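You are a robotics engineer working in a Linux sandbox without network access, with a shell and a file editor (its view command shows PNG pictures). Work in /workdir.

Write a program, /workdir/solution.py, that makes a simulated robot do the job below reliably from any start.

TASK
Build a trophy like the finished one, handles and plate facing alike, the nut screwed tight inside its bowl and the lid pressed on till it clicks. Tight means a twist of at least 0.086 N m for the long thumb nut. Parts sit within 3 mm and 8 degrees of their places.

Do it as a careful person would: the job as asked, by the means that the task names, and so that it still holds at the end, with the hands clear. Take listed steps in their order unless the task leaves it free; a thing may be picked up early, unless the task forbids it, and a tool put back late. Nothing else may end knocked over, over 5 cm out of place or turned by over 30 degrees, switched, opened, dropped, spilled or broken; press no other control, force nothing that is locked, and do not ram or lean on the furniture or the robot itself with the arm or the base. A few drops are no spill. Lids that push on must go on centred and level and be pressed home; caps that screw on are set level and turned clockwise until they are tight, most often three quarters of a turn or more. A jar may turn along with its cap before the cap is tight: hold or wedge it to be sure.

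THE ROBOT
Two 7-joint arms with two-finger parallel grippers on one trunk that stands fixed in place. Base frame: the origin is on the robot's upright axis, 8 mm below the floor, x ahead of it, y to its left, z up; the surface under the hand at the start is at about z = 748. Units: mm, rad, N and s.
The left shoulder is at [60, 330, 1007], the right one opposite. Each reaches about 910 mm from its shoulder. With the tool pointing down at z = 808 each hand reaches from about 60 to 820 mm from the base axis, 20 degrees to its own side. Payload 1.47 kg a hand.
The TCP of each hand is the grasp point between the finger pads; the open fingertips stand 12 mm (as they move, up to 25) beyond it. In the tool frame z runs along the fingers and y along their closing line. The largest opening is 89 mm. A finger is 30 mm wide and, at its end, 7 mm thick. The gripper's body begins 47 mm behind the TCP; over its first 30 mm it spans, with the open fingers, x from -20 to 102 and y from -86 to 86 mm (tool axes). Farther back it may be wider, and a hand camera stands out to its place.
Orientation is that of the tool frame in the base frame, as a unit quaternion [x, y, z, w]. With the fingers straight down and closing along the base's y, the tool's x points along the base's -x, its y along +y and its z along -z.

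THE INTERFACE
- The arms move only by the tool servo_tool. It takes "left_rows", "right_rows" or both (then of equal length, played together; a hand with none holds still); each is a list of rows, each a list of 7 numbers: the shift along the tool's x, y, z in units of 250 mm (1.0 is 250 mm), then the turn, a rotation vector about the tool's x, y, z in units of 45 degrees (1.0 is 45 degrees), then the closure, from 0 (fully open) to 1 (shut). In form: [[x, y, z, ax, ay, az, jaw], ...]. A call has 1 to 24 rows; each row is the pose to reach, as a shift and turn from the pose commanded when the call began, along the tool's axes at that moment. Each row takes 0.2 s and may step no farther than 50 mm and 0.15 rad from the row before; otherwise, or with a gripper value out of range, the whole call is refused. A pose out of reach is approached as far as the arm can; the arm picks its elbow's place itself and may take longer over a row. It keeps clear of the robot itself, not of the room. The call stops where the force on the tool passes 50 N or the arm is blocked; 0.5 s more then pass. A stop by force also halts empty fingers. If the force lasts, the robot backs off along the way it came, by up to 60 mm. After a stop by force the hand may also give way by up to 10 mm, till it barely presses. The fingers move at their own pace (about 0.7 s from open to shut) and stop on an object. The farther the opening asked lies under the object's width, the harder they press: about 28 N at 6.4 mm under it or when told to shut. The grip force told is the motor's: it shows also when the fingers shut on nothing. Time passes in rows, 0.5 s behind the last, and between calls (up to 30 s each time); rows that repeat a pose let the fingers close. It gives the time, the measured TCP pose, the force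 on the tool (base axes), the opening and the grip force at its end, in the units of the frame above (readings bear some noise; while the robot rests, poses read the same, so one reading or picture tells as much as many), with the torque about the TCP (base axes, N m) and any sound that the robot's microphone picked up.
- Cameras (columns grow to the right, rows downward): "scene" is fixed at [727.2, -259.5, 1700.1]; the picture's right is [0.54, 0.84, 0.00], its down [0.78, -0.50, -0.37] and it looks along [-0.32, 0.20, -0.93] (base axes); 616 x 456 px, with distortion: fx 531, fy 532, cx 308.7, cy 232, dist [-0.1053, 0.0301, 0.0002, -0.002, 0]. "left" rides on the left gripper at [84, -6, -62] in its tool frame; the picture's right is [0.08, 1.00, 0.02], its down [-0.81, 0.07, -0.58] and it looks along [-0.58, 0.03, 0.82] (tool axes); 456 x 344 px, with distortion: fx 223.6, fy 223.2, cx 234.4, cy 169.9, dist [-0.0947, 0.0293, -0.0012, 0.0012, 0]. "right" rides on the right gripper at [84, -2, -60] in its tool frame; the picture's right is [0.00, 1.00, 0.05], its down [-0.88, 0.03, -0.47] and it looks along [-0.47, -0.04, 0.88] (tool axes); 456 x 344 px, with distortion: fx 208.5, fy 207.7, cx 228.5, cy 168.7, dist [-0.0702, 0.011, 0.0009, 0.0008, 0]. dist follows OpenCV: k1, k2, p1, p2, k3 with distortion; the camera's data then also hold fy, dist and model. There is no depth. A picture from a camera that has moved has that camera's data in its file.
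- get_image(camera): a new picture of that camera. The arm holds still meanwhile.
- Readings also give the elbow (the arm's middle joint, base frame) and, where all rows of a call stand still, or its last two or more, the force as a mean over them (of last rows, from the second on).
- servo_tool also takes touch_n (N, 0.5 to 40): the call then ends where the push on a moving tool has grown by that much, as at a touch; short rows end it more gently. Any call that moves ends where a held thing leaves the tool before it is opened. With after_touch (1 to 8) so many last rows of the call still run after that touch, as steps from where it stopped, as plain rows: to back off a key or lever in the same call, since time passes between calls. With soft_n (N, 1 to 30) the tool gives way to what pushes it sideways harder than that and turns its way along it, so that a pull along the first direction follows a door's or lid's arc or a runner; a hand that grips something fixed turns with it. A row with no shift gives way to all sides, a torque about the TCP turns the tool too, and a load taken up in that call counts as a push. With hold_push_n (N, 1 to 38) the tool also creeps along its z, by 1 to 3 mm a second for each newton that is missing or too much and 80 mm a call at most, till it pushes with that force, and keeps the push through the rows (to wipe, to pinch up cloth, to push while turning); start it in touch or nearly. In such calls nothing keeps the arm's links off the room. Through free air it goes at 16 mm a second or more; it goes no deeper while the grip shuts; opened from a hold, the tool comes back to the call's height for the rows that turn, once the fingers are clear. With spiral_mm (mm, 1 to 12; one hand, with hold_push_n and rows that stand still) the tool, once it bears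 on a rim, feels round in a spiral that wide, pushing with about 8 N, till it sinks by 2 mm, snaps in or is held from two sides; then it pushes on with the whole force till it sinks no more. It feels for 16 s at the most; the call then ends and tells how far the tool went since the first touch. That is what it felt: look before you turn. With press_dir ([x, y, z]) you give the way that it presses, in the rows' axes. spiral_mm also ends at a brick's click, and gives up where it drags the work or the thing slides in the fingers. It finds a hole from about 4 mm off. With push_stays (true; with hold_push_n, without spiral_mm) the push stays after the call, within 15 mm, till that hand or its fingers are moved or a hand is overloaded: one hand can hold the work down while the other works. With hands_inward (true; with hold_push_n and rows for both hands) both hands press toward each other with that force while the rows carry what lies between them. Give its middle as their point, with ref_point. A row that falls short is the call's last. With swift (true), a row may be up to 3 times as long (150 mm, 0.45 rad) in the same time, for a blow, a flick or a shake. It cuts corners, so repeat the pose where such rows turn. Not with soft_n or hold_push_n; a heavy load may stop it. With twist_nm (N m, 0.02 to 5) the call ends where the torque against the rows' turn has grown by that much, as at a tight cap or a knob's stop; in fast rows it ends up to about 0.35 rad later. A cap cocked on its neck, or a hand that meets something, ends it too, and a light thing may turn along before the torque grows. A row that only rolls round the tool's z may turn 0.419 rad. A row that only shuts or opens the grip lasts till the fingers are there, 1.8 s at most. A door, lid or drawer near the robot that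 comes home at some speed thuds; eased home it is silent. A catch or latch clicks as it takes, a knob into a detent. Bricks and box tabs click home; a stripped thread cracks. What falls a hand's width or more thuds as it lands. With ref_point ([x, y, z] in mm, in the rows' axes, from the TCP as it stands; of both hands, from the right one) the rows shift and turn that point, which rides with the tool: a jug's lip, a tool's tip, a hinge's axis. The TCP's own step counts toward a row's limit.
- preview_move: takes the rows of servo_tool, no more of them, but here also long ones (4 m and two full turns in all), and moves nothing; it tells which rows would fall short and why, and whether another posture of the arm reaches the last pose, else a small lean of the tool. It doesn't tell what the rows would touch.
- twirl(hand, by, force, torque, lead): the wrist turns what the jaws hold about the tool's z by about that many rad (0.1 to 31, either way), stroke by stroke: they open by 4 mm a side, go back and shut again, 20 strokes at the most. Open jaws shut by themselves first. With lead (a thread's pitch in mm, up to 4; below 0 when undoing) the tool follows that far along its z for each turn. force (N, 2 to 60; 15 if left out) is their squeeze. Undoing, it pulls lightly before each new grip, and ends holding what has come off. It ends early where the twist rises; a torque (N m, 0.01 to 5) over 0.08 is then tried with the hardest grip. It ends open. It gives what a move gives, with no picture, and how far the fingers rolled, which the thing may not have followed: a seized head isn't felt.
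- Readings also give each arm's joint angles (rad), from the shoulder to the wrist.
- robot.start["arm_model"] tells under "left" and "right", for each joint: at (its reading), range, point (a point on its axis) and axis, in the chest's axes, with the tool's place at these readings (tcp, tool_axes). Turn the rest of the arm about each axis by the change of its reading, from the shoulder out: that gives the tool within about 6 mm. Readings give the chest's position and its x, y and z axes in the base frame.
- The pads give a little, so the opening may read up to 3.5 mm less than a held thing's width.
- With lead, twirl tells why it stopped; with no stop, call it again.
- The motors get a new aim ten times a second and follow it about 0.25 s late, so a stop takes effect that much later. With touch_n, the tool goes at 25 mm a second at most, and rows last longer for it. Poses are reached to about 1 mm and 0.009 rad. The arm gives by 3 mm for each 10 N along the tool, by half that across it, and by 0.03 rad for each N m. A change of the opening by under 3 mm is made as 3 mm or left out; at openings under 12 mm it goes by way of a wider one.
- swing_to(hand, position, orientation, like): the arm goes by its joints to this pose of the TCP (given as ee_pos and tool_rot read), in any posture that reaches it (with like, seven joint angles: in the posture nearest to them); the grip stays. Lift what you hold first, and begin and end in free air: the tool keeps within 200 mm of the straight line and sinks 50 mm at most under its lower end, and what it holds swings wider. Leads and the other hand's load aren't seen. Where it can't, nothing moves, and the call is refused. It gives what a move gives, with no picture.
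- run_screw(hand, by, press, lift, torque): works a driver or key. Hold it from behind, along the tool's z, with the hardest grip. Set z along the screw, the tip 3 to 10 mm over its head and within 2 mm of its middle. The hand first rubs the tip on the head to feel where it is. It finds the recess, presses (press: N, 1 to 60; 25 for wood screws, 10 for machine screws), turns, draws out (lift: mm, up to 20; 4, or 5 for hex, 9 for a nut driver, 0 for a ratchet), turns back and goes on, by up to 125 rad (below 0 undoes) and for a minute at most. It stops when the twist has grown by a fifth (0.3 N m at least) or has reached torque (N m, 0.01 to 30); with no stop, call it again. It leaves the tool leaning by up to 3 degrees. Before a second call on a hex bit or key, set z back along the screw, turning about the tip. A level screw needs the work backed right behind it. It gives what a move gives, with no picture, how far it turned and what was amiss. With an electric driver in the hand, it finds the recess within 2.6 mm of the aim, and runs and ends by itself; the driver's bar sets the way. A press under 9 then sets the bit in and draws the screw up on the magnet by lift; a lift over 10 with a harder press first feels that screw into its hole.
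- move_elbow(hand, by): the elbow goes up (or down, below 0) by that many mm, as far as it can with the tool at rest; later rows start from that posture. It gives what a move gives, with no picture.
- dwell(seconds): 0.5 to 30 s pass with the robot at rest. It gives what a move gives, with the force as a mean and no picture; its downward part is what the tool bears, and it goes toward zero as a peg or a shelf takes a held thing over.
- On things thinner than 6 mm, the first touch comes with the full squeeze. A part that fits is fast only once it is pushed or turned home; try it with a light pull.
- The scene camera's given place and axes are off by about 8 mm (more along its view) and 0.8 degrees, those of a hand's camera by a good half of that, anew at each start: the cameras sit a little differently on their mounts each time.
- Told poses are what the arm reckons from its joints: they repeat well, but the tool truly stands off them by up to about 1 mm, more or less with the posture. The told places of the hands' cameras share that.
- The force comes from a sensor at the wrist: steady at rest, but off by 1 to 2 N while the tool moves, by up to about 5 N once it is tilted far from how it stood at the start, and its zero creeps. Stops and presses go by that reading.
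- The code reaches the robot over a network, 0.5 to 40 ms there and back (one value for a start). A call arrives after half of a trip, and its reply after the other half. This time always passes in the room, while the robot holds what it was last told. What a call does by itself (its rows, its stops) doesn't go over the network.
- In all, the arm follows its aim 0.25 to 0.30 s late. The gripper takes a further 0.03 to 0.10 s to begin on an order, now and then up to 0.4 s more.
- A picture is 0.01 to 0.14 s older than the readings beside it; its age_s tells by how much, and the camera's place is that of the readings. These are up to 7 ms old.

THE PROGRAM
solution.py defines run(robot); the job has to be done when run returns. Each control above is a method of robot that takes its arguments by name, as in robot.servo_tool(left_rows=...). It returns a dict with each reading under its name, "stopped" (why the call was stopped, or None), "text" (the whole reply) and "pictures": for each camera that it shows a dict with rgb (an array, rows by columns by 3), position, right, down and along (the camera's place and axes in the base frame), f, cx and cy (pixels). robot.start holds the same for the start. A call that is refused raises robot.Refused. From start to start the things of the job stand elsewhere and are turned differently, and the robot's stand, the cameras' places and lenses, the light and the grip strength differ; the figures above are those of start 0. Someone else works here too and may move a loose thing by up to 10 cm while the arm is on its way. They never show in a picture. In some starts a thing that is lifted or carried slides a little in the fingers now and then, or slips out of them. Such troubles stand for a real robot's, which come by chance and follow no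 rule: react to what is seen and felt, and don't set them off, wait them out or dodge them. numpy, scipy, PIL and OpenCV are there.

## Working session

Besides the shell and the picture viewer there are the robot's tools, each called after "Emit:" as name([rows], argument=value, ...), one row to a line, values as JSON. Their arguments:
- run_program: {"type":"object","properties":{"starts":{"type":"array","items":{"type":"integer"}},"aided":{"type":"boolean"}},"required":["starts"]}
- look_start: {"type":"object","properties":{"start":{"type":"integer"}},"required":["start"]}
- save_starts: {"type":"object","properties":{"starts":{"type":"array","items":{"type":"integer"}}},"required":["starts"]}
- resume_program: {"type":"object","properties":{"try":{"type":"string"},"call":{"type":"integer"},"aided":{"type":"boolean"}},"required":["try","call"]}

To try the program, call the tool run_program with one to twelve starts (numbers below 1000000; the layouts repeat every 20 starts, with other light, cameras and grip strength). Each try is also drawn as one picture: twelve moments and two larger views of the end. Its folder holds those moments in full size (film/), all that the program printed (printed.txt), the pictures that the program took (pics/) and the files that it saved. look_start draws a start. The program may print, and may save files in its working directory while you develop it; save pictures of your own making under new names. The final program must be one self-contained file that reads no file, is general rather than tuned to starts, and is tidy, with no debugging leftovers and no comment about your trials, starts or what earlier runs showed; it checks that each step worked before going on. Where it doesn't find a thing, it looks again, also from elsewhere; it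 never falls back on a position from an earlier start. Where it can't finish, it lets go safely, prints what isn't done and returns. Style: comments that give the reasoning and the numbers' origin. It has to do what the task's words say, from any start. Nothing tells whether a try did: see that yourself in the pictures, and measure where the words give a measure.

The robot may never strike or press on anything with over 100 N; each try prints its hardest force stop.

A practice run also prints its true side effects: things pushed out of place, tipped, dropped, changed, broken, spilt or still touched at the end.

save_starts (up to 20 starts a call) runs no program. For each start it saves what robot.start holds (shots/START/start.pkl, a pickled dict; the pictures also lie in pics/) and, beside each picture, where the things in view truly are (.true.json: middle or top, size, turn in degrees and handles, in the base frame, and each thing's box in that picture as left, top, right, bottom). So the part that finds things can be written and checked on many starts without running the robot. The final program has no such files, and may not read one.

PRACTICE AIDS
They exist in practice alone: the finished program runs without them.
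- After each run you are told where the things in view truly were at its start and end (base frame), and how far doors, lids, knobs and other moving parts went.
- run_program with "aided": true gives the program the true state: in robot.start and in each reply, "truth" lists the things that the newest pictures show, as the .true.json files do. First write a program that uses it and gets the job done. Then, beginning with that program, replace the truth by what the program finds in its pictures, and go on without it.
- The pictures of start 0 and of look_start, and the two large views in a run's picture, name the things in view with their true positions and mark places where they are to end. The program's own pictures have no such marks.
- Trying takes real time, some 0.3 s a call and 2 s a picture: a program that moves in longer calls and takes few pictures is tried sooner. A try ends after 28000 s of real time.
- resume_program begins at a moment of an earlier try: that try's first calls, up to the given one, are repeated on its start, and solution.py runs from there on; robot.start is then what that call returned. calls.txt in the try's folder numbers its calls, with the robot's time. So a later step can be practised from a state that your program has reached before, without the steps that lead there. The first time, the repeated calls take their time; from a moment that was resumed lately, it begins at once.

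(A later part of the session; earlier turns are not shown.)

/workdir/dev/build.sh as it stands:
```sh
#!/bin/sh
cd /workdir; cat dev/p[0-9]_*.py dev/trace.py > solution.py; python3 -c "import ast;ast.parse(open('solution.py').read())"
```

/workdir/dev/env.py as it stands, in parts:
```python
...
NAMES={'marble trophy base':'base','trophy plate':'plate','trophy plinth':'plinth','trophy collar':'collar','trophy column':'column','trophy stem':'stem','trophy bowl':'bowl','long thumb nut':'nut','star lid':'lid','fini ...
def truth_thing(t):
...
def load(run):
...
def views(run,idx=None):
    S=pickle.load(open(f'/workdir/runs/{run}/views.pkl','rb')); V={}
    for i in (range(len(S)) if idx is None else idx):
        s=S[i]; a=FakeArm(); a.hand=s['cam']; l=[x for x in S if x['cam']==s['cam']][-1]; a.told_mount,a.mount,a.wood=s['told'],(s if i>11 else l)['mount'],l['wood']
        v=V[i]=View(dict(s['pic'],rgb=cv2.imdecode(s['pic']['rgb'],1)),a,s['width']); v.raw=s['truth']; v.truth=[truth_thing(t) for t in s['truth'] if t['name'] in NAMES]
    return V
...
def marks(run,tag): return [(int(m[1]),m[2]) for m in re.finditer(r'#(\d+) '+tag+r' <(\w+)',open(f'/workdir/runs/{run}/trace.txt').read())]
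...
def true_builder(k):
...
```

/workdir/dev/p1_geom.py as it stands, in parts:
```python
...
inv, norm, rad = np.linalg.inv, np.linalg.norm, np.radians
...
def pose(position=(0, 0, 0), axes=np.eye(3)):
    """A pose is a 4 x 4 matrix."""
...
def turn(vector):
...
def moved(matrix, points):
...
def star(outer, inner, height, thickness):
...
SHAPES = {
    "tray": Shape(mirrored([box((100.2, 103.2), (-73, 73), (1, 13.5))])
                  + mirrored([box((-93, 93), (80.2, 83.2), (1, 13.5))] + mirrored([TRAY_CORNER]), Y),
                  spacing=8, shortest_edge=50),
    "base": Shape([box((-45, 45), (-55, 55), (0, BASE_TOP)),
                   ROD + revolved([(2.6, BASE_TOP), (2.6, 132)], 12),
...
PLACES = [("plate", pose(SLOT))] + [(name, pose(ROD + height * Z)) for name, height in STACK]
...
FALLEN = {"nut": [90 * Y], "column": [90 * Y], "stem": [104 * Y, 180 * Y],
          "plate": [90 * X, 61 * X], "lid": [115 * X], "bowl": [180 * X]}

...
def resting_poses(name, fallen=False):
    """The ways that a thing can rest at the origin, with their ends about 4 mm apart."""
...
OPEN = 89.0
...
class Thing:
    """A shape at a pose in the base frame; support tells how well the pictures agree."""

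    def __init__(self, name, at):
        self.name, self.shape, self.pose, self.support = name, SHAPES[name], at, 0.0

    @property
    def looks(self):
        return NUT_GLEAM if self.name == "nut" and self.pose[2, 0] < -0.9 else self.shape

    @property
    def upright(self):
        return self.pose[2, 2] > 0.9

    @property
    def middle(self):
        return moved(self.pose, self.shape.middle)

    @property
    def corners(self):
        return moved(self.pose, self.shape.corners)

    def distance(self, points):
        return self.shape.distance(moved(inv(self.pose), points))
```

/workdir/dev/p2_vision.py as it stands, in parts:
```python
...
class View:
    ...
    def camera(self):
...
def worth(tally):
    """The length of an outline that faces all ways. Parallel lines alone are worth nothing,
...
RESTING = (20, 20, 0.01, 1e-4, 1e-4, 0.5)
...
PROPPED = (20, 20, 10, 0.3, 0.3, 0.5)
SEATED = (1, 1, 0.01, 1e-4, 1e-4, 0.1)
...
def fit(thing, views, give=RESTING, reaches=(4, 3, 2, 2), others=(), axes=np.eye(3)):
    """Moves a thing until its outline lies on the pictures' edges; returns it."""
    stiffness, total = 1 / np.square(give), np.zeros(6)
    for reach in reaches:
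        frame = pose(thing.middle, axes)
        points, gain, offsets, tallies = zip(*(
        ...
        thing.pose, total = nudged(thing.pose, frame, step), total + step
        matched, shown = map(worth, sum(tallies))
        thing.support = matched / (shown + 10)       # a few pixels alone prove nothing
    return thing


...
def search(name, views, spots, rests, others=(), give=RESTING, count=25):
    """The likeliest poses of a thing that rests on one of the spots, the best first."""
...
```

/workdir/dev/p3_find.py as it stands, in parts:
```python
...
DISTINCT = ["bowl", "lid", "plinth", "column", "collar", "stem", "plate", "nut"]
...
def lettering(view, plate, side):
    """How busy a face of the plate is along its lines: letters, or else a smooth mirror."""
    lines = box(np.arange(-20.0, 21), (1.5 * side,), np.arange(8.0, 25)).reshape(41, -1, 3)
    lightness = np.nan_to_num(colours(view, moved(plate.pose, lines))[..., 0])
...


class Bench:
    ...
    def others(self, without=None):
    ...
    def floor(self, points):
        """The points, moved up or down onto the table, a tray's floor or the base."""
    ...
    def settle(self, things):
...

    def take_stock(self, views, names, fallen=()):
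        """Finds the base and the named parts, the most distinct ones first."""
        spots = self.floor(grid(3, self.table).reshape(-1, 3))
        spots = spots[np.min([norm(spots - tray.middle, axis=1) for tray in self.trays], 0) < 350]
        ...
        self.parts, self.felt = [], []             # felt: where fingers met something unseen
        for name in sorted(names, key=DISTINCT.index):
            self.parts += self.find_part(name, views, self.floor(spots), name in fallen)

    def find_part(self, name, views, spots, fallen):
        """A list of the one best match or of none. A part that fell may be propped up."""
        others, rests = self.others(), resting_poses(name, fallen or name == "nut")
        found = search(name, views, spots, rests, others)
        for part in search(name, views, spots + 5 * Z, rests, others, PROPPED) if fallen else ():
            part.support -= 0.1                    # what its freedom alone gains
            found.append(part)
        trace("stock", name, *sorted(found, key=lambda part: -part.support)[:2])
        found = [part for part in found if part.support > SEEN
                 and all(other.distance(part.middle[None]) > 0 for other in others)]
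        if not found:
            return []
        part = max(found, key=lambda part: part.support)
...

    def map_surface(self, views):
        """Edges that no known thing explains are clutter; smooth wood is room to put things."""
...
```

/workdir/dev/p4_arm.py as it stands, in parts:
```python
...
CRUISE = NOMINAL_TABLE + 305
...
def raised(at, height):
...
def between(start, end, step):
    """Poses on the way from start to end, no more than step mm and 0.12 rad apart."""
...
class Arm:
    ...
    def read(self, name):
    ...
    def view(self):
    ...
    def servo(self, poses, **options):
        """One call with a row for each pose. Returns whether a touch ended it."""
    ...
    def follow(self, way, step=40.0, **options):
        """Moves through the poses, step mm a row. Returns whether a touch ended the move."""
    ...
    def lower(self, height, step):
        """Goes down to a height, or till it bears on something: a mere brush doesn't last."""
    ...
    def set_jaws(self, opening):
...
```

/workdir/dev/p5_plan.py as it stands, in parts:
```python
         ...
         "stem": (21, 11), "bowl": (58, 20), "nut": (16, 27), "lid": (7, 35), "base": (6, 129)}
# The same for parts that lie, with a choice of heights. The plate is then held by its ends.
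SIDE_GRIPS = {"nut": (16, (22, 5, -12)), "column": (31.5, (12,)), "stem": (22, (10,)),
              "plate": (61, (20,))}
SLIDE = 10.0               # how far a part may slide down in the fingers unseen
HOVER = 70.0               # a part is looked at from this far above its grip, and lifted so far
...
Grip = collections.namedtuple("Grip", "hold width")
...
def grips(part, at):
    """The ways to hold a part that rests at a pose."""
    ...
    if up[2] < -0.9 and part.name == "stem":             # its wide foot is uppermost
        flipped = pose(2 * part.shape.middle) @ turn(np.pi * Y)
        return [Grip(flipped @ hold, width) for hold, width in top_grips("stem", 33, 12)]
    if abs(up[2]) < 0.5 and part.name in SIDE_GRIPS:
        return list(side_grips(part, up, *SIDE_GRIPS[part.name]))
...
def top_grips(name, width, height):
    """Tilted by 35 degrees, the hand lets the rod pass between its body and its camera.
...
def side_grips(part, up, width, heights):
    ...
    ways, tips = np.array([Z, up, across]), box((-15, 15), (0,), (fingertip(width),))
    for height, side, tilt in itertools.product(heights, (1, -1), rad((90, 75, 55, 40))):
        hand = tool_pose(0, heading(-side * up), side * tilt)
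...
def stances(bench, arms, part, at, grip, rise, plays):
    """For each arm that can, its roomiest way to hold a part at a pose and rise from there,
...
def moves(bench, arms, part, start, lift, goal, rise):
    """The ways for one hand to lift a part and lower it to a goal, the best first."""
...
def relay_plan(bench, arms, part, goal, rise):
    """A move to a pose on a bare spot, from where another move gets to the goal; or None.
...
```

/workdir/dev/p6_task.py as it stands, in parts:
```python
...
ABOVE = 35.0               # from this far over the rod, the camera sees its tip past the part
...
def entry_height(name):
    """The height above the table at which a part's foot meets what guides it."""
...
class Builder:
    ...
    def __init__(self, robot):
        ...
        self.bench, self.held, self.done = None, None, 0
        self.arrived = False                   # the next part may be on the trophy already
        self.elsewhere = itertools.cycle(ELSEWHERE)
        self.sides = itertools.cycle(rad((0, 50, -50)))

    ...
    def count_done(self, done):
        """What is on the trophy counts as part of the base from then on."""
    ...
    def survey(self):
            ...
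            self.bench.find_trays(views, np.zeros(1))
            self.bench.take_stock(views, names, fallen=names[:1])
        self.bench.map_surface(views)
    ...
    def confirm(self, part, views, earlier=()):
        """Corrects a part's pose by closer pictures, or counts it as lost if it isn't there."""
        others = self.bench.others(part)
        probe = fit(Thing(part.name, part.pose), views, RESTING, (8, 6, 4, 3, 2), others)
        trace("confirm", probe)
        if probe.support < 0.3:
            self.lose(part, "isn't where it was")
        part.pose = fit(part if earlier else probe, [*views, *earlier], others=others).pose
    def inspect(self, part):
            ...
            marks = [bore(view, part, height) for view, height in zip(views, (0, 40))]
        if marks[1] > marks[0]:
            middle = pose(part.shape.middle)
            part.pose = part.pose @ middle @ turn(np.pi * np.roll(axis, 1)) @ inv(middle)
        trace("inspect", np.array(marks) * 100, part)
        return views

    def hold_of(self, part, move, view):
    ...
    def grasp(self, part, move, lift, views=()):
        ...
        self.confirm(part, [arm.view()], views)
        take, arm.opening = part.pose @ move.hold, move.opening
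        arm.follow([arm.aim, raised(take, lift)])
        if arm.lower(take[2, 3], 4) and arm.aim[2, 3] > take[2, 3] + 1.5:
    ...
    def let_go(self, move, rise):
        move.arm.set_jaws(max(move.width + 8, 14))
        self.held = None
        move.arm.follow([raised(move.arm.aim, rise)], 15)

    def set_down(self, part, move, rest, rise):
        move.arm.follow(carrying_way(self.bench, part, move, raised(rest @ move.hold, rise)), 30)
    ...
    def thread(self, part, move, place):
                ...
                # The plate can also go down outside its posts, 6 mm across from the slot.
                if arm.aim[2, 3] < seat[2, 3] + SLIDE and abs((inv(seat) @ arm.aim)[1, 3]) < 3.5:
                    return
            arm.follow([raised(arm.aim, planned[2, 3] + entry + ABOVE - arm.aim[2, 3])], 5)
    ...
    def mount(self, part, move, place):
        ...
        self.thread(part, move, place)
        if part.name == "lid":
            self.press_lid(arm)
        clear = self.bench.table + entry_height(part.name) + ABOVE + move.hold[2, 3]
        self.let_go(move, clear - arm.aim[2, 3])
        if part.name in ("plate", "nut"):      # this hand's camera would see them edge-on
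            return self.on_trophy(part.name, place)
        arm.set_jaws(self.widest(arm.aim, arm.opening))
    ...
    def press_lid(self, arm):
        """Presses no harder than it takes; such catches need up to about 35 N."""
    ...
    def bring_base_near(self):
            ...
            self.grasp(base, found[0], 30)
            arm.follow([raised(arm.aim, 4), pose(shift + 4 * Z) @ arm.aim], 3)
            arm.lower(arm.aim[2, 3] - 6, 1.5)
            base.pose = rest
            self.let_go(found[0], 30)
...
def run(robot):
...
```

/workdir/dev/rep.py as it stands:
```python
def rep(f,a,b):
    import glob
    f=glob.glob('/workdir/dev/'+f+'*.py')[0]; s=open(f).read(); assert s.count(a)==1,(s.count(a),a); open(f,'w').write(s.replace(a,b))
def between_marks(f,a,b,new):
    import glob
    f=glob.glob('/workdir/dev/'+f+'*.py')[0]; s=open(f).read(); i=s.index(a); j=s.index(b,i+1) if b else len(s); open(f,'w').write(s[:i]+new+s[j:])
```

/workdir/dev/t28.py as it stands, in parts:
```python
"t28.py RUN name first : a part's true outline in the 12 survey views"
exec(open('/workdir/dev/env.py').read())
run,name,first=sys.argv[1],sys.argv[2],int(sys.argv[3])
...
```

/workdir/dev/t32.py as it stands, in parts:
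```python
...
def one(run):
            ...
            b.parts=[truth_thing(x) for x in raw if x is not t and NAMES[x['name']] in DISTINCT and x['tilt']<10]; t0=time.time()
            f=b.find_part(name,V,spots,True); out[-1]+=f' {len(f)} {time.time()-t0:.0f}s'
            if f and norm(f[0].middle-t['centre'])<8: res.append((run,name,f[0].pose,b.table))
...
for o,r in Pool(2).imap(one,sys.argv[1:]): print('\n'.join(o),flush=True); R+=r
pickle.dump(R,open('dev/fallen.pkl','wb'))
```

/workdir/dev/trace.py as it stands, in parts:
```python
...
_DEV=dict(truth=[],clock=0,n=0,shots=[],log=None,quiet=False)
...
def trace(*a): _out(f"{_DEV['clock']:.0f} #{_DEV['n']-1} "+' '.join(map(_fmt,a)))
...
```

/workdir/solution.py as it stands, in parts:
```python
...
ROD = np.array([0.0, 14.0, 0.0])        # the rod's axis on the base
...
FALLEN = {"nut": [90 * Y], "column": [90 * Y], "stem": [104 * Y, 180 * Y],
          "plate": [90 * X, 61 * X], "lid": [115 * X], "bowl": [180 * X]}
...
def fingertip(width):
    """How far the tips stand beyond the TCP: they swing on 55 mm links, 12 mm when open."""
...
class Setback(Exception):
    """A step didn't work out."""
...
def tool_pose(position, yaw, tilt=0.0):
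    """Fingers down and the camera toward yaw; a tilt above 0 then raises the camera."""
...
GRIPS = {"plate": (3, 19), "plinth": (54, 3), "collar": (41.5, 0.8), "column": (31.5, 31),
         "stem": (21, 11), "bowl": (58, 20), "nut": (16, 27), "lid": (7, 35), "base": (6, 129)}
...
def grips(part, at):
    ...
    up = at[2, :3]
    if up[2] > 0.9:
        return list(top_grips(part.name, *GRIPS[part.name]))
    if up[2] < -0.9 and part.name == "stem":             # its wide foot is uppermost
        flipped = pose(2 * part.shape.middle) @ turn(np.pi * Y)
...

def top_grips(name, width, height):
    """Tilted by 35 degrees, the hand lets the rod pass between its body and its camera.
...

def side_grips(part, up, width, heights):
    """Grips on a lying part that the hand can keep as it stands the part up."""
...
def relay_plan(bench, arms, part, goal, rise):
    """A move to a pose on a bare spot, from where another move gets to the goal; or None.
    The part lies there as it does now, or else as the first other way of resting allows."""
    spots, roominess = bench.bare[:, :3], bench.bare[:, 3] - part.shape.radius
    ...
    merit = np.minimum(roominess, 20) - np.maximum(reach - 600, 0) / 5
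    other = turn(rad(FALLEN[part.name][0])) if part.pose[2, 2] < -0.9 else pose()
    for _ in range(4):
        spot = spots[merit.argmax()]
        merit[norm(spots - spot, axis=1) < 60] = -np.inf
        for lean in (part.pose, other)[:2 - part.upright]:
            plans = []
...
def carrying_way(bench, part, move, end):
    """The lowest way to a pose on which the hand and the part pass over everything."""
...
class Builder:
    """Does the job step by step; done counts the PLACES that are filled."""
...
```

View /workdir/view/s.png

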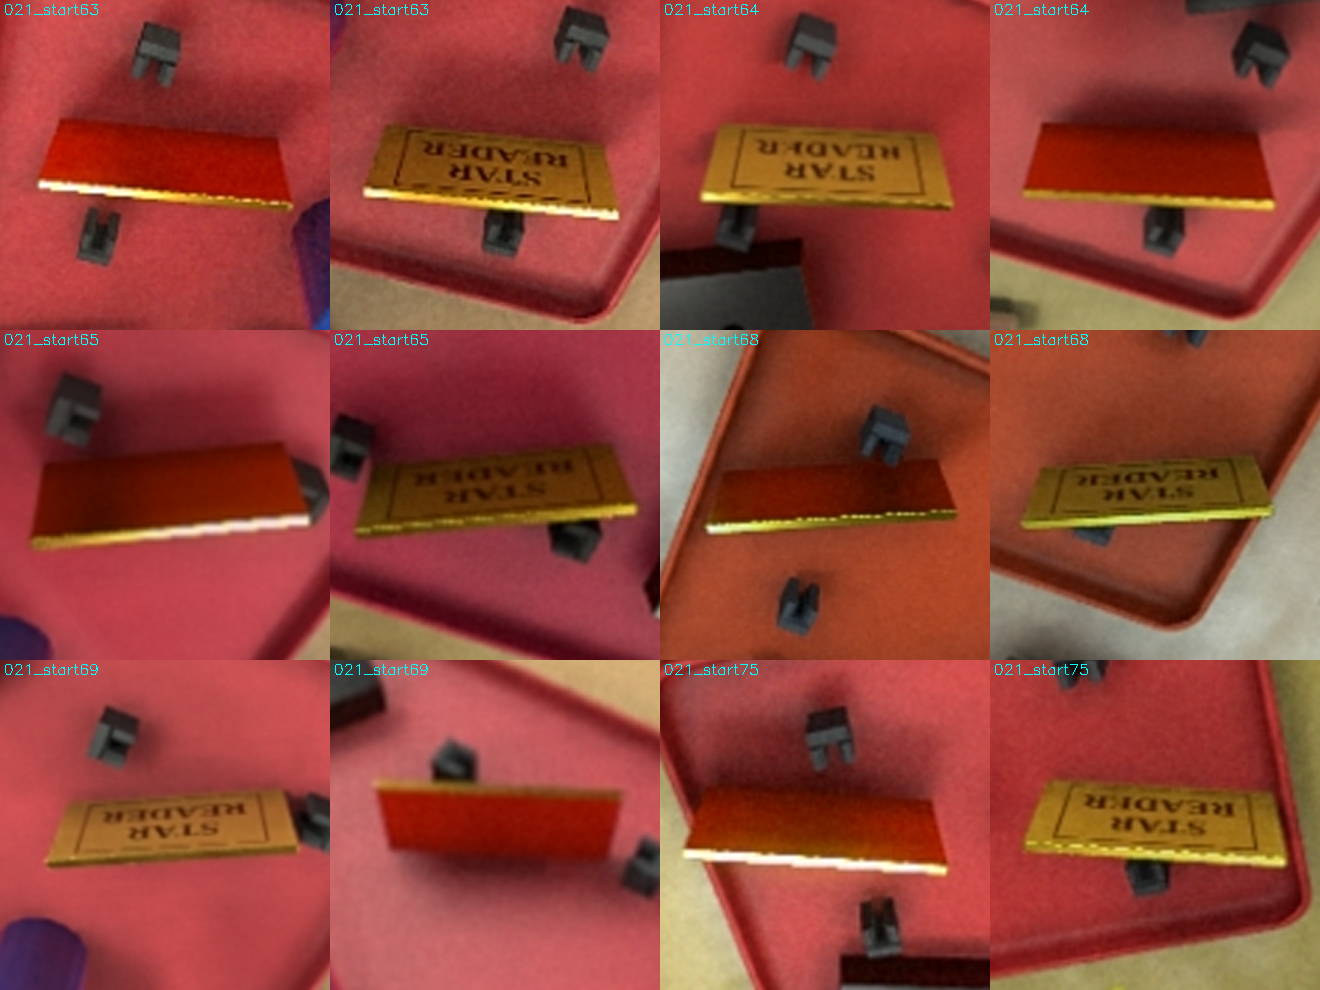

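```bash
cd /workdir && export OMP_NUM_THREADS=1 OPENBLAS_NUM_THREADS=1; cat > /tmp/e.py <<'EOF'
import sys; sys.path.insert(0,'/workdir/dev')
from rep import *
# confirm by plain share
rep('p1','''    """A shape at a pose in the base frame; support tells how well the pictures agree."""

    def __init__(self, name, at):
        self.name, self.shape, self.pose, self.support = name, SHAPES[name], at, 0.0
''','''    """A shape at a pose in the base frame. After a fit, share is how much of its outline
    lies on edges; support is the same, with no credit for lines that all run one way."""

    def __init__(self, name, at):
        self.name, self.shape, self.pose = name, SHAPES[name], at
        self.share = self.support = 0.0

    def half_turn(self, axis):
        """Half a turn about one of its own axes through its middle."""
        return pose(self.shape.middle) @ turn(np.pi * axis) @ pose(-self.shape.middle)
''')
rep('p2','''        matched, shown = map(worth, sum(tallies))
        thing.support = matched / (shown + 10)       # a few pixels alone prove nothing
''','''        matched, shown = sum(tallies)
        thing.share = matched[0] / (shown[0] + 10)   # a few pixels alone prove nothing
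        thing.support = worth(matched) / (worth(shown) + 10)
''')
rep('p6','''        others = self.bench.others(part)
        probe = fit(Thing(part.name, part.pose), views, RESTING, (8, 6, 4, 3, 2), others)
        trace("confirm", probe)
        if probe.support < 0.3:
''','''        others, give = self.bench.others(part), SEATED if earlier else RESTING
        probe = fit(Thing(part.name, part.pose), views, give, (8, 6, 4, 3, 2), others)
        trace("confirm", probe, probe.share)
        if probe.share < 0.33:                 # 0.45 to 0.9 if it is there, about 0.2 if not
''')
rep('p6','''        if marks[1] > marks[0]:
            middle = pose(part.shape.middle)
            part.pose = part.pose @ middle @ turn(np.pi * np.roll(axis, 1)) @ inv(middle)
''','''        if marks[1] > marks[0]:
            part.pose = part.pose @ part.half_turn(np.roll(axis, 1))
        # A plate topples about its length, so its lines still run the way that they did.
        if part.name == "plate" and not part.upright and part.pose[:3, 0] @ self.last_held[:3, 0] < 0:
            part.pose = part.pose @ part.half_turn(Y)
''')
rep('p6','''        self.arrived = False                   # the next part may be on the trophy already
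''','''        self.arrived = False                   # the next part may be on the trophy already
        self.last_held = pose()                # a part's pose when a hand last had it
''')
rep('p3','''    """How busy a face of the plate is along its lines: letters, or else a smooth mirror."""
''','''    """How busy a face of the plate is along its lines: over 0.06 for the letters, under
    0.03 for the smooth back. A face that is turned away gets a mark between those."""
    if side * moved(inv(plate.pose), view.camera[:3, 3])[1] < 20:
        return 0.045
''')
rep('p6','''        take, arm.opening = part.pose @ move.hold, move.opening
''','''        take, arm.opening, self.last_held = part.pose @ move.hold, move.opening, part.pose
''')
rep('p6','''        move.arm.set_jaws(max(move.width + 8, 14))
        self.held = None
''','''        move.arm.set_jaws(max(move.width + 8, 14))
        self.held, self.last_held = None, move.arm.aim @ inv(move.hold)
''')
rep('p6','''            self.held = None
        for arm in self.arms:
            if arm.aim[2, 3] < CRUISE - 15:
''','''            self.held, self.last_held = None, arm.aim @ inv(move.hold)
        for arm in self.arms:
            if arm.opening == 0 and arm.width > 1:       # still shut on something that rests
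                arm.set_jaws(min(arm.width + 12, OPEN))
            if arm.aim[2, 3] < CRUISE - 15:
''')
rep('p6','''            arm.follow([raised(arm.aim, 4), pose(shift + 4 * Z) @ arm.aim], 3)
            arm.lower(arm.aim[2, 3] - 6, 1.5)
''','''            down = pose(shift) @ arm.aim       # its 9 N draw the arm down by 3 of the 7 mm
            for at in (raised(arm.aim, 7), raised(down, 7), down):
                arm.servo(between(arm.aim, at, 2))
''')
rep('p6','''                if arm.aim[2, 3] < seat[2, 3] + SLIDE and abs((inv(seat) @ arm.aim)[1, 3]) < 3.5:
''','''                _, across, high = (arm.aim - seat)[:3, 3] @ base.pose[:3, :3]
                if high < SLIDE and abs(across) < 3.5:
''')
rep('p6','''        if part.name == "lid":
            self.press_lid(arm)
''','''        from_above = arm.aim[2, 2] < -0.8
        if part.name == "lid" and from_above:
            self.press_lid(arm)
''')
rep('p6','''        if part.name in ("plate", "nut"):      # this hand's camera would see them edge-on
            return''','''        if part.name == "plate" or not from_above:       # this camera would see it badly
            return''')
rep('p5','''        flipped = pose(2 * part.shape.middle) @ turn(np.pi * Y)
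        return [Grip(flipped @ hold, width) for hold, width in top_grips("stem", 33, 12)]
    if abs(up[2]) < 0.5 and part.name in SIDE_GRIPS:''','''        return [Grip(part.half_turn(Y) @ hold, width) for hold, width in top_grips("stem", 33, 12)]
    if up[2] > -0.9 and part.name in SIDE_GRIPS:''')
rep('p5','''# The same for parts that lie, with a choice of heights. The plate is then held by its ends.
SIDE_GRIPS = {"nut": (16, (22, 5, -12)), "column": (31.5, (12,)), "stem": (22, (10,)),
              "plate": (61, (20,))}''','''# The same for parts that lie, with a choice of heights. The plate is then held by its ends,
# and the lid by two points of its star.
SIDE_GRIPS = {"nut": (16, (22, 5, -12)), "column": (31.5, (12, 22)), "stem": (23, (10,)),
              "plate": (61, (20,)), "lid": (33, (30,))}''')
rep('p5','rad((90, 75, 55, 40))','rad((90, 75, 65, 55, 40))')
rep('p1',', "bowl": [180 * X]}','}')
EOF
python3 /tmp/e.py; sh dev/build.sh; cat dev/t22.py; for r in 28 5; do n=$(python3 -c "import pickle;print(len(pickle.load(open('runs/020_start$r/views.pkl','rb')))-24)"); python3 dev/t28.py 020_start$r plate $n; cp view/s.png view/s$r.png; done
```

```text
exec(open('/workdir/dev/env.py').read())
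B=true_builder(2); b=B.bench
for name,lean,put in (('plate',90*X,0*X),('plate',-90*X,0*X),('stem',180*Y,101*Y)):
    part=b.named(name)[0]; part.pose=pose((620,50,b.table))@turn(1*Z)@grounded(part.shape,turn(rad(lean)))
    rest=pose((620,50,b.table))@turn(1*Z)@grounded(part.shape,turn(rad(put)))
    for g in grips(part,part.pose):
        low=lambda at:moved(at@g.hold,np.vstack(HAND))[:,2].min()-b.table
        tl=lambda at:np.degrees(np.arctan2((at@g.hold)[2,0],-(at@g.hold)[2,2]))
        goal=b.base.pose@PLACES[0][1]
        print(name,g.hold[:3,3],f'tilt {tl(part.pose):.0f} {tl(rest):.0f} low {low(part.pose):.0f} {low(rest):.0f} {low(goal):.0f}',[len(stances(b,B.arms,part,at,g,70,p)) for at,p in ((part.pose,(16,7)),(rest,(8,)),(goal,(8,)))])
0.5871821657644595 0.5871821657644595 [-0.25 -0.21  0.  ]
[-0.26 -0.34 -0.6 ]
0.4861228860370933 0.4861228860370933 [-0.59  0.18  0.  ]
[-0.45 -0.5  -1.41]
```

View /workdir/view/s28.png

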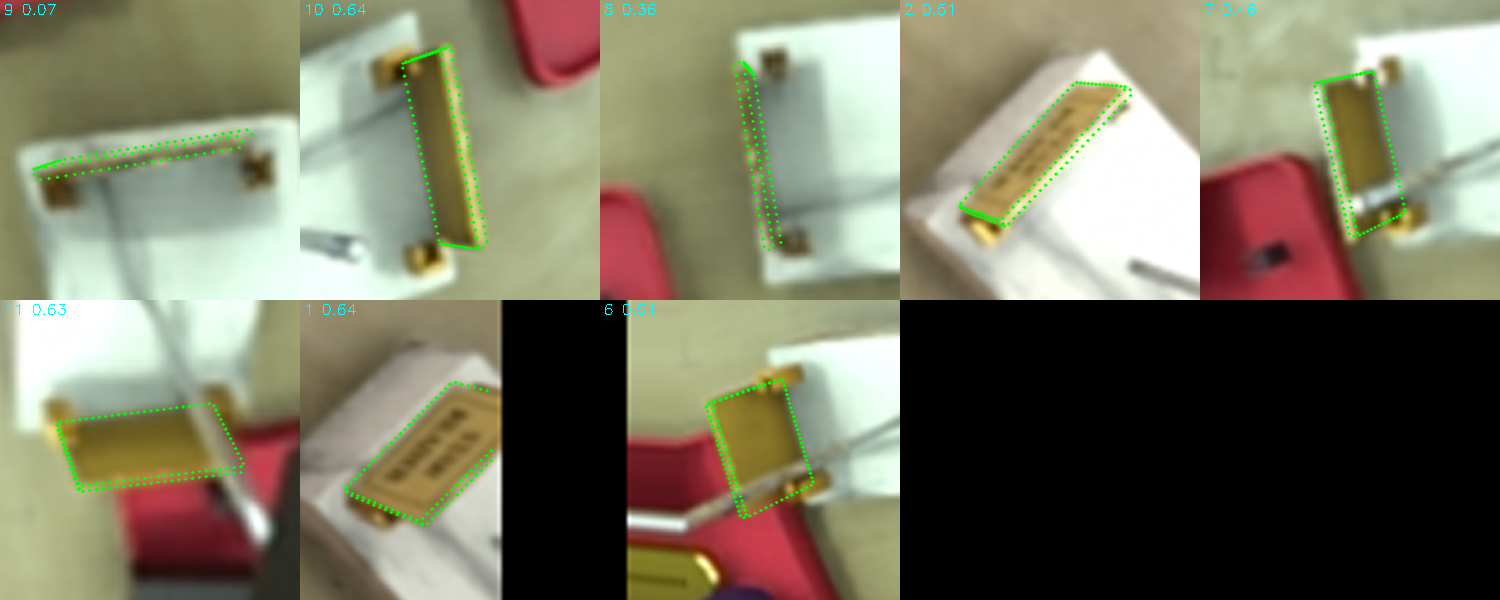

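View /workdir/view/s5.png

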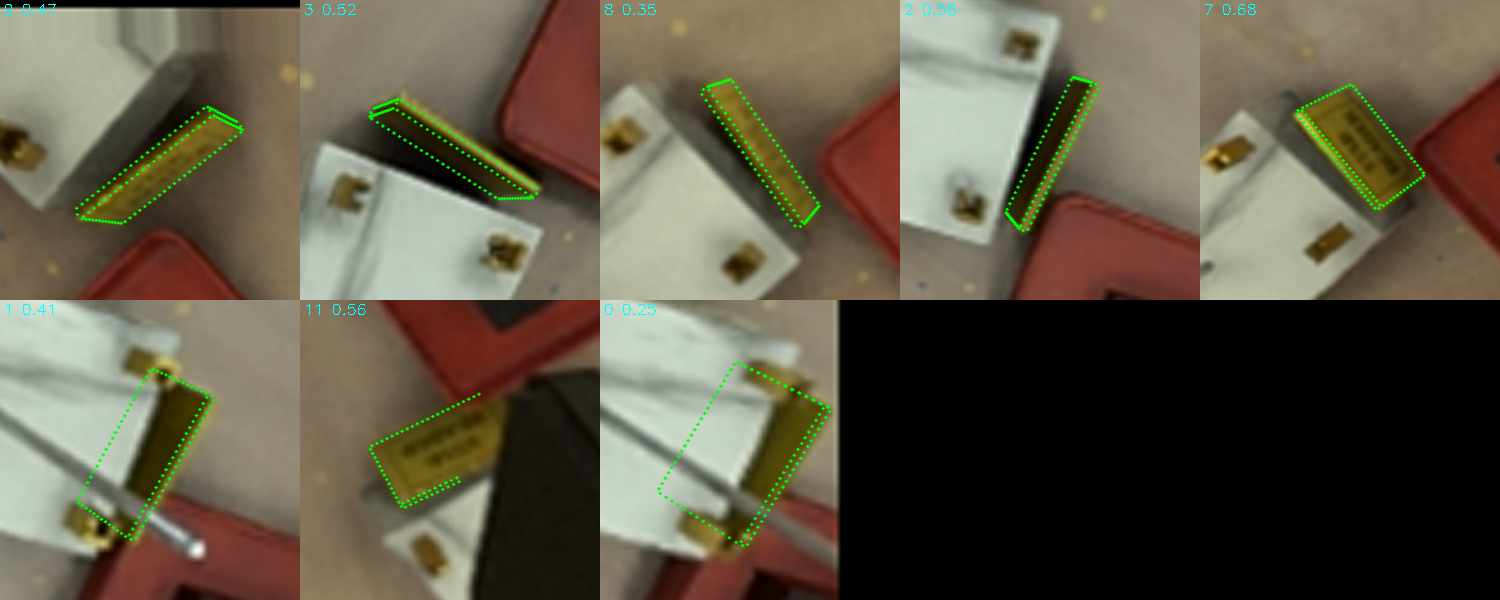

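```bash
cd /workdir && export OMP_NUM_THREADS=1 OPENBLAS_NUM_THREADS=1; cat > /tmp/e.py <<'EOF'
import sys; sys.path.insert(0,'/workdir/dev')
from rep import *
rep('p3','''    def take_stock(self, views, names, fallen=()):
        """Finds the base and the named parts, the most distinct ones first."""
''','''    def take_stock(self, views, names, fell_at=None):
        """Finds the base and the named parts, of which the first may have fallen somewhere."""
''')
between_marks('p3','''        for name in sorted(names, key=DISTINCT.index):''','''        trace("stock"''','''        for name in sorted(names, key=DISTINCT.index):
            self.parts += self.find_part(name, views, self.floor(spots),
                                         fell_at if name == names[0] else None)

    def find_part(self, name, views, spots, fell_at):
        """A list of the one best match or of none."""
        others, rests = self.others(), resting_poses(name, fell_at is not None or name == "nut")
        found = search(name, views, spots, rests, others)
        if fell_at is not None:                    # there it may be half hidden, or propped up
            near = spots[norm((spots - fell_at)[:, :2], axis=1) < 60]
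            propped = search(name, views, near + 5 * Z, rests, others, PROPPED)
            for part in propped:
                part.support -= 0.1                # what its freedom alone gains
            found += search(name, views, near, rests, others) + propped
''')
rep('p6','fallen=names[:1])','fell_at=self.last_held[:3, 3])')
s=open('dev/t32.py').read()
s=s.replace("f=b.find_part(name,V,spots,True);","D=[np.array(m[1].split(),float) for m in re.finditer(r'DROP '+name+r'.*\\n.*?\\[(.*?)\\]',open(f'runs/{run}/trace.txt').read())] or [0*X]; d=min(D,key=lambda d:norm((d-t['centre'])[:2])); f=b.find_part(name,V,spots,d); out[-1]+=f' d{norm((d-t[\"centre\"])[:2]):.0f}';")
open('dev/t32.py','w').write(s)
EOF
python3 /tmp/e.py; timeout 570 python3 dev/t32.py 020_start28 020_start5 020_start29 020_start31 020_start3 020_start57
```

```text
28 <plate 0.60 t0 E[-0.22 -0.51 -0.41] t0 dy1> <plate 0.49 t1 E[-0.17 -0.54 1.26] t0 dy-1> d7 1 27s
28 <plinth 0.54 t4 E[ 0.06 -0.3 -1.51] t6 dy0> <plinth 0.39 t0 E[ 0.04 -1.26 -12.41] t6 dy1> d56 1 6s
28 <column 0.74 t90 E[-0.06 0.31 0.19] t90> <column 0.74 t90 E[-0.06 0.31 0.19] t90> d40 1 10s
5 <plate 0.57 t0 E[-0.8 -0.66 -0.38] t0 dy2> <plate 0.45 t1 E[-0.91 -0.2 2.23] t0 dy2> d26 1 24s
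5 <lid 0.54 t115 E[ 0.48 -2.36 -0.32] t116 dy10> <lid 0.44 t115 E[ 5.01 3.13 -0.32] t116 dy19> d90 1 21s
29 <plate 0.56 t89 E[ 1.82 -0.57 0.07] t89 dy91> <plate 0.54 t90 E[ 0.06 0.02 -8.23] t89 dy-106> d44 1 27s
29 <plinth 0.69 t9 E[ 1.65 -0.91 0.71] t8 dy0> <plinth 0.56 t0 E[ 1.69 -0.01 -4.73] t8 dy1> d4 1 5s
29 <column 0.71 t90 E[ 1.18 -1.42 0.87] t90> <column 0.41 t90 E[-2.29 -9.14 0.87] t90> d79 1 10s
29 <stem 0.40 t180 E[123.63 39.43 -0.73] t105> <stem 0.28 t180 E[193.1 127.44 -4.73] t105> d111 0 10s
29 <lid 0.43 t115 E[ 0.99 -0.71 -0.67] t115 dy2> <lid 0.28 t115 E[-6.81 12.77 -0.67] t115 dy-19> d70 1 28s
31 <plate 0.75 t61 E[ 0.49 -0.19 -0.14] t61 dy1> <plate 0.75 t61 E[ 0.49 -0.19 -0.14] t61 dy1> d47 1 25s
31 <lid 0.26 t115 E[ 3. 3.4 -5.15] t125 dy-7> <lid 0.23 t115 E[-19.6 288.97 -9.15] t125 dy74> d130 0 25s
3 <plate 0.73 t90 E[ 0.39 0.15 -0.2 ] t90 dy-81> <plate 0.73 t90 E[ 0.39 0.12 -0.2 ] t90 dy-79> d28 1 26s
3 <column 0.68 t90 E[-0.66 -0.2 -0.1 ] t90> <column 0.43 t90 E[-4.05 -0.27 -0.1 ] t90> d70 1 10s
3 <nut 0.44 t90 E[-2.17 0.95 -5.7 ] t107> <nut 0.44 t90 E[-2.17 0.95 -5.7 ] t107> d17 1 8s
57 <plate 0.87 t61 E[-0.23 -0.93 0.09] t61 dy-180> <plate 0.87 t61 E[-0.23 -0.93 0.09] t61 dy-180> d32 1 24s
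57 <column 0.76 t90 E[-0.8 -1.19 0.62] t90> <column 0.75 t90 E[-0.76 -1.29 0.62] t90> d25 1 9s
57 <stem 0.49 t104 E[0.36 0.68 1.66] t105> <stem 0.48 t104 E[0.41 0.7 1.66] t105> d59 1 9s
57 <bowl 0.31 t0 E[-0.19 1.15 -8.98] t160 dy-0> <bowl 0.26 t0 E[ 1.42 7.98 -8.98] t160 dy-8> d215 0 12s
57 <lid 0.48 t115 E[ 0.37 0.09 -0.92] t115 dy4> <lid 0.33 t0 E[-128.9 -48.66 17.52] t115 dy-57> d228 1 25s
```

```bash
cd /workdir && export OMP_NUM_THREADS=1 OPENBLAS_NUM_THREADS=1; python3 - <<'EOF'
import sys; sys.path.insert(0,'/workdir/dev')
from rep import *
rep('p3','axis=1) < 60]','axis=1) < 80]')
EOF
cat > dev/t36.py <<'EOF'
"planner on the fallen parts"
exec(open('/workdir/dev/env.py').read())
from multiprocessing import Pool
cv2.setNumThreads(1)
F=pickle.load(open('dev/fallen.pkl','rb'))
tl=lambda T:np.degrees(np.arctan2(T[2,0],-T[2,2]))
def one(run):
    _DEV['quiet']=True; out=[]
    n=len(pickle.load(open(f'runs/{run}/views.pkl','rb'))); V=list(views(run,range(n-24,n-12)).values())
    raw=list({(t['name'],tuple(t['centre'])):t for v in V for t in v.raw if t['name'] in NAMES}.values())
    B=true_builder(int(run.split('start')[1])%20); b=B.bench; mine=[f for f in F if f[0]==run]; b.table=mine[0][3]; b.base.pose[2,3]=b.table; b.settle(b.trays)
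    fallen=[Thing(f[1],f[2]) for f in mine]
    b.parts=fallen+[truth_thing(x) for x in raw if NAMES[x['name']] in DISTINCT and x['tilt']<3 and NAMES[x['name']]!='plate']; b.map_surface(V)
    for part in fallen:
      for flip in ([pose(),part.half_turn(X),part.half_turn(Z)] if part.name=='plate' and not part.upright else [pose()]):
        keep=part.pose; part.pose=keep@flip
        k=[n for n,_ in PLACES].index(part.name); B.count_done(k); place=PLACES[k][1]; goal,rise=b.base.pose@place,entry_height(part.name)-place[2,3]+ABOVE; t0=time.time()
        M=moves(b,B.arms,part,part.pose,HOVER,goal,rise); s=f'{run} {part.name} t{np.degrees(np.arccos(part.pose[2,2])):.0f} takes {sum(bool(stances(b,B.arms,part,part.pose,g,70,(16,7))) for g in grips(part,part.pose))} direct {len(M)}'
        if M: s+=f' {tl(part.pose@M[0].hold):.0f}->{tl(goal@M[0].hold):.0f} m{M[0].merit:.1f}'
        else:
            R=relay_plan(b,B.arms,part,goal,rise)
            s+=f' relay {tl(part.pose@R[0].hold):.0f}->{tl(R[1]@R[0].hold):.0f} up {R[1][2,2]:.1f}' if R else ' NONE'
        out.append(s+f' {time.time()-t0:.0f}s'); part.pose=keep
    return out
for o in Pool(2).imap(one,sorted({f[0] for f in F})): print('\n'.join(o),flush=True)
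EOF
timeout 570 python3 dev/t36.py
```

```text
020_start28 plate t0 takes 8 direct 13 -0->0 m18.0 0s
020_start28 plinth t4 takes 4 direct 2 33->35 m13.1 0s
020_start28 column t90 takes 16 direct 15 25->-65 m10.9 2s
020_start29 plate t89 takes 8 direct 0 relay 49->-40 up 1.0 3s
020_start29 plate t91 takes 0 direct 0 NONE 3s
020_start29 plate t89 takes 8 direct 3 34->-55 m3.1 0s
020_start29 plinth t9 takes 4 direct 2 28->35 m6.2 0s
020_start29 column t90 takes 10 direct 15 35->-55 m12.4 1s
020_start29 lid t115 takes 0 direct 0 NONE 2s
020_start3 plate t90 takes 7 direct 1 -15->75 m4.6 0s
020_start3 plate t90 takes 6 direct 1 35->-55 m14.5 0s
020_start3 plate t90 takes 7 direct 0 relay 0->0 up 0.0 2s
020_start3 column t90 takes 6 direct 0 relay 0->0 up -0.0 15s
020_start3 nut t90 takes 2 direct 0 NONE 62s
020_start31 plate t61 takes 2 direct 0 NONE 3s
020_start31 plate t119 takes 0 direct 0 NONE 1s
020_start31 plate t61 takes 2 direct 0 relay -29->-29 up 0.5 1s
020_start5 plate t0 takes 0 direct 0 NONE 1s
020_start5 lid t115 takes 5 direct 5 50->-65 m15.6 0s
020_start57 plate t61 takes 10 direct 0 relay 4->65 up 1.0 4s
020_start57 plate t119 takes 0 direct 0 NONE 1s
020_start57 plate t61 takes 10 direct 9 4->65 m11.8 0s
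020_start57 column t90 takes 22 direct 20 25->-65 m14.0 2s
020_start57 stem t104 takes 6 direct 5 49->-55 m14.1 0s
020_start57 lid t115 takes 3 direct 3 25->-90 m13.8 0s
```

```bash
cd /workdir && export OMP_NUM_THREADS=1 OPENBLAS_NUM_THREADS=1; python3 - <<'EOF'
import sys; sys.path.insert(0,'/workdir/dev')
from rep import *
rep('p5','''    if up[2] > 0.9:
        return list(top_grips(part.name, *GRIPS[part.name]))
''','''    if up[2] > 0.9 and part.name == "plate":             # by its faces, or by its ends
        return [*top_grips(*GRIPS["plate"], (0, 180)), *top_grips(61, 20, (90, 270))]
    if up[2] > 0.9 and part.name == "base":
        return list(top_grips(*GRIPS["base"], (0, 180), pose(ROD)))
    if up[2] > 0.9:
        return list(top_grips(*GRIPS[part.name]))
''')
rep('p5','''        return [Grip(part.half_turn(Y) @ hold, width) for hold, width in top_grips("stem", 33, 12)]
''','''        return list(top_grips(33, 12, frame=part.half_turn(Y)))
''')
between_marks('p5','def top_grips','def side_grips','''def top_grips(width, height, yaws=(0,), frame=pose()):
    """Tilted by 35 degrees, the hand lets the rod pass between its body and its camera.
    On a low part the fingers' lower corners then do the holding, just off the floor."""
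    corner = min(height, 2)
    for yaw, tilt in itertools.product(rad(yaws), rad((0, 18, 35, -15))):
        slope = abs(np.sin(tilt))
        inset = min(15, max(height - corner, 1.1) / (slope + 1e-6))
        yield Grip(frame @ tool_pose(max(height, corner + inset * slope) * Z, yaw, tilt)
                   @ pose((np.sign(tilt) * (15 - inset), 0, -fingertip(width))), width)


''')
rep('p5','''    The part lies there as it does now, or else as the first other way of resting allows."""''',
'''    It is better stood up there, except for the slender nut, or else left to lie as it does.
    One that is upside down gets only as far as lying."""''')
rep('p5','''    other = turn(rad(FALLEN[part.name][0])) if part.pose[2, 2] < -0.9 else pose()
''','''    leans = [turn(rad(FALLEN[part.name][0])) if part.pose[2, 2] < -0.9 else pose()]
    if not part.upright:
        leans.insert(part.name != "nut", part.pose)
''')
rep('p5','for lean in (part.pose, other)[:2 - part.upright]:','for lean in leans:')
EOF
sh dev/build.sh; timeout 400 python3 dev/t36.py | grep -E 'plate|column'; cat > dev/f_droponce.py <<'EOF'

# ---- fault injection: drop some parts once on their way
_thread0=Builder.thread; _D=dict(rng=None,seen=set())
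def _thread(self,part,move,place):
    if _D['rng'] is None: _D['rng']=np.random.default_rng(int(self.bench.table*1000))
    rng=_D['rng']; first=self.done not in _D['seen']; _D['seen'].add(self.done)
    if not first or rng.uniform()>dict(plate=1,lid=1,column=.8,stem=.8,plinth=.5,collar=.2,bowl=.3,nut=.3)[part.name]: return _thread0(self,part,move,place)
    arm=move.arm; entry=entry_height(part.name)-place[2,3]
    way=carrying_way(self.bench,part,move,raised(self.bench.base.pose@place@move.twin@move.hold,entry+ABOVE))
    poses=[at for ends in zip([arm.aim]+way,way) for at in between(*ends,30)]
    k=int(rng.uniform(0,1)**2*len(poses)*0.9); arm.follow(poses[:k+1],30); arm.opening=max(move.width+4,12)
    trace('DROP',part.name,k,len(poses),(arm.aim@inv(move.hold))[2,3]-self.bench.table)
    arm.follow(poses[k:k+2],30); arm.set_jaws(0); raise Setback('dropped')
Builder.thread=_thread
EOF
cat dev/f_droponce.py >> solution.py
```

```text
020_start28 plate t0 takes 12 direct 19 -0->0 m18.0 0s
020_start28 column t90 takes 16 direct 15 25->-65 m10.9 2s
020_start29 plate t89 takes 8 direct 0 relay 49->-40 up 1.0 2s
020_start29 plate t91 takes 0 direct 0 NONE 3s
020_start29 plate t89 takes 8 direct 3 34->-55 m3.1 0s
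020_start29 column t90 takes 10 direct 15 35->-55 m12.4 1s
020_start3 plate t90 takes 7 direct 1 -15->75 m4.6 0s
020_start3 plate t90 takes 6 direct 1 35->-55 m14.5 0s
020_start3 plate t90 takes 7 direct 0 relay -25->65 up 1.0 1s
020_start3 column t90 takes 6 direct 0 relay 0->0 up -0.0 15s
020_start31 plate t61 takes 2 direct 0 NONE 3s
020_start31 plate t119 takes 0 direct 0 NONE 1s
020_start31 plate t61 takes 2 direct 0 relay -29->-29 up 0.5 1s
020_start5 plate t0 takes 0 direct 0 NONE 1s
020_start57 plate t61 takes 10 direct 0 relay 4->65 up 1.0 3s
020_start57 plate t119 takes 0 direct 0 NONE 1s
020_start57 plate t61 takes 10 direct 9 4->65 m11.8 0s
020_start57 column t90 takes 22 direct 20 25->-65 m14.0 2s
```

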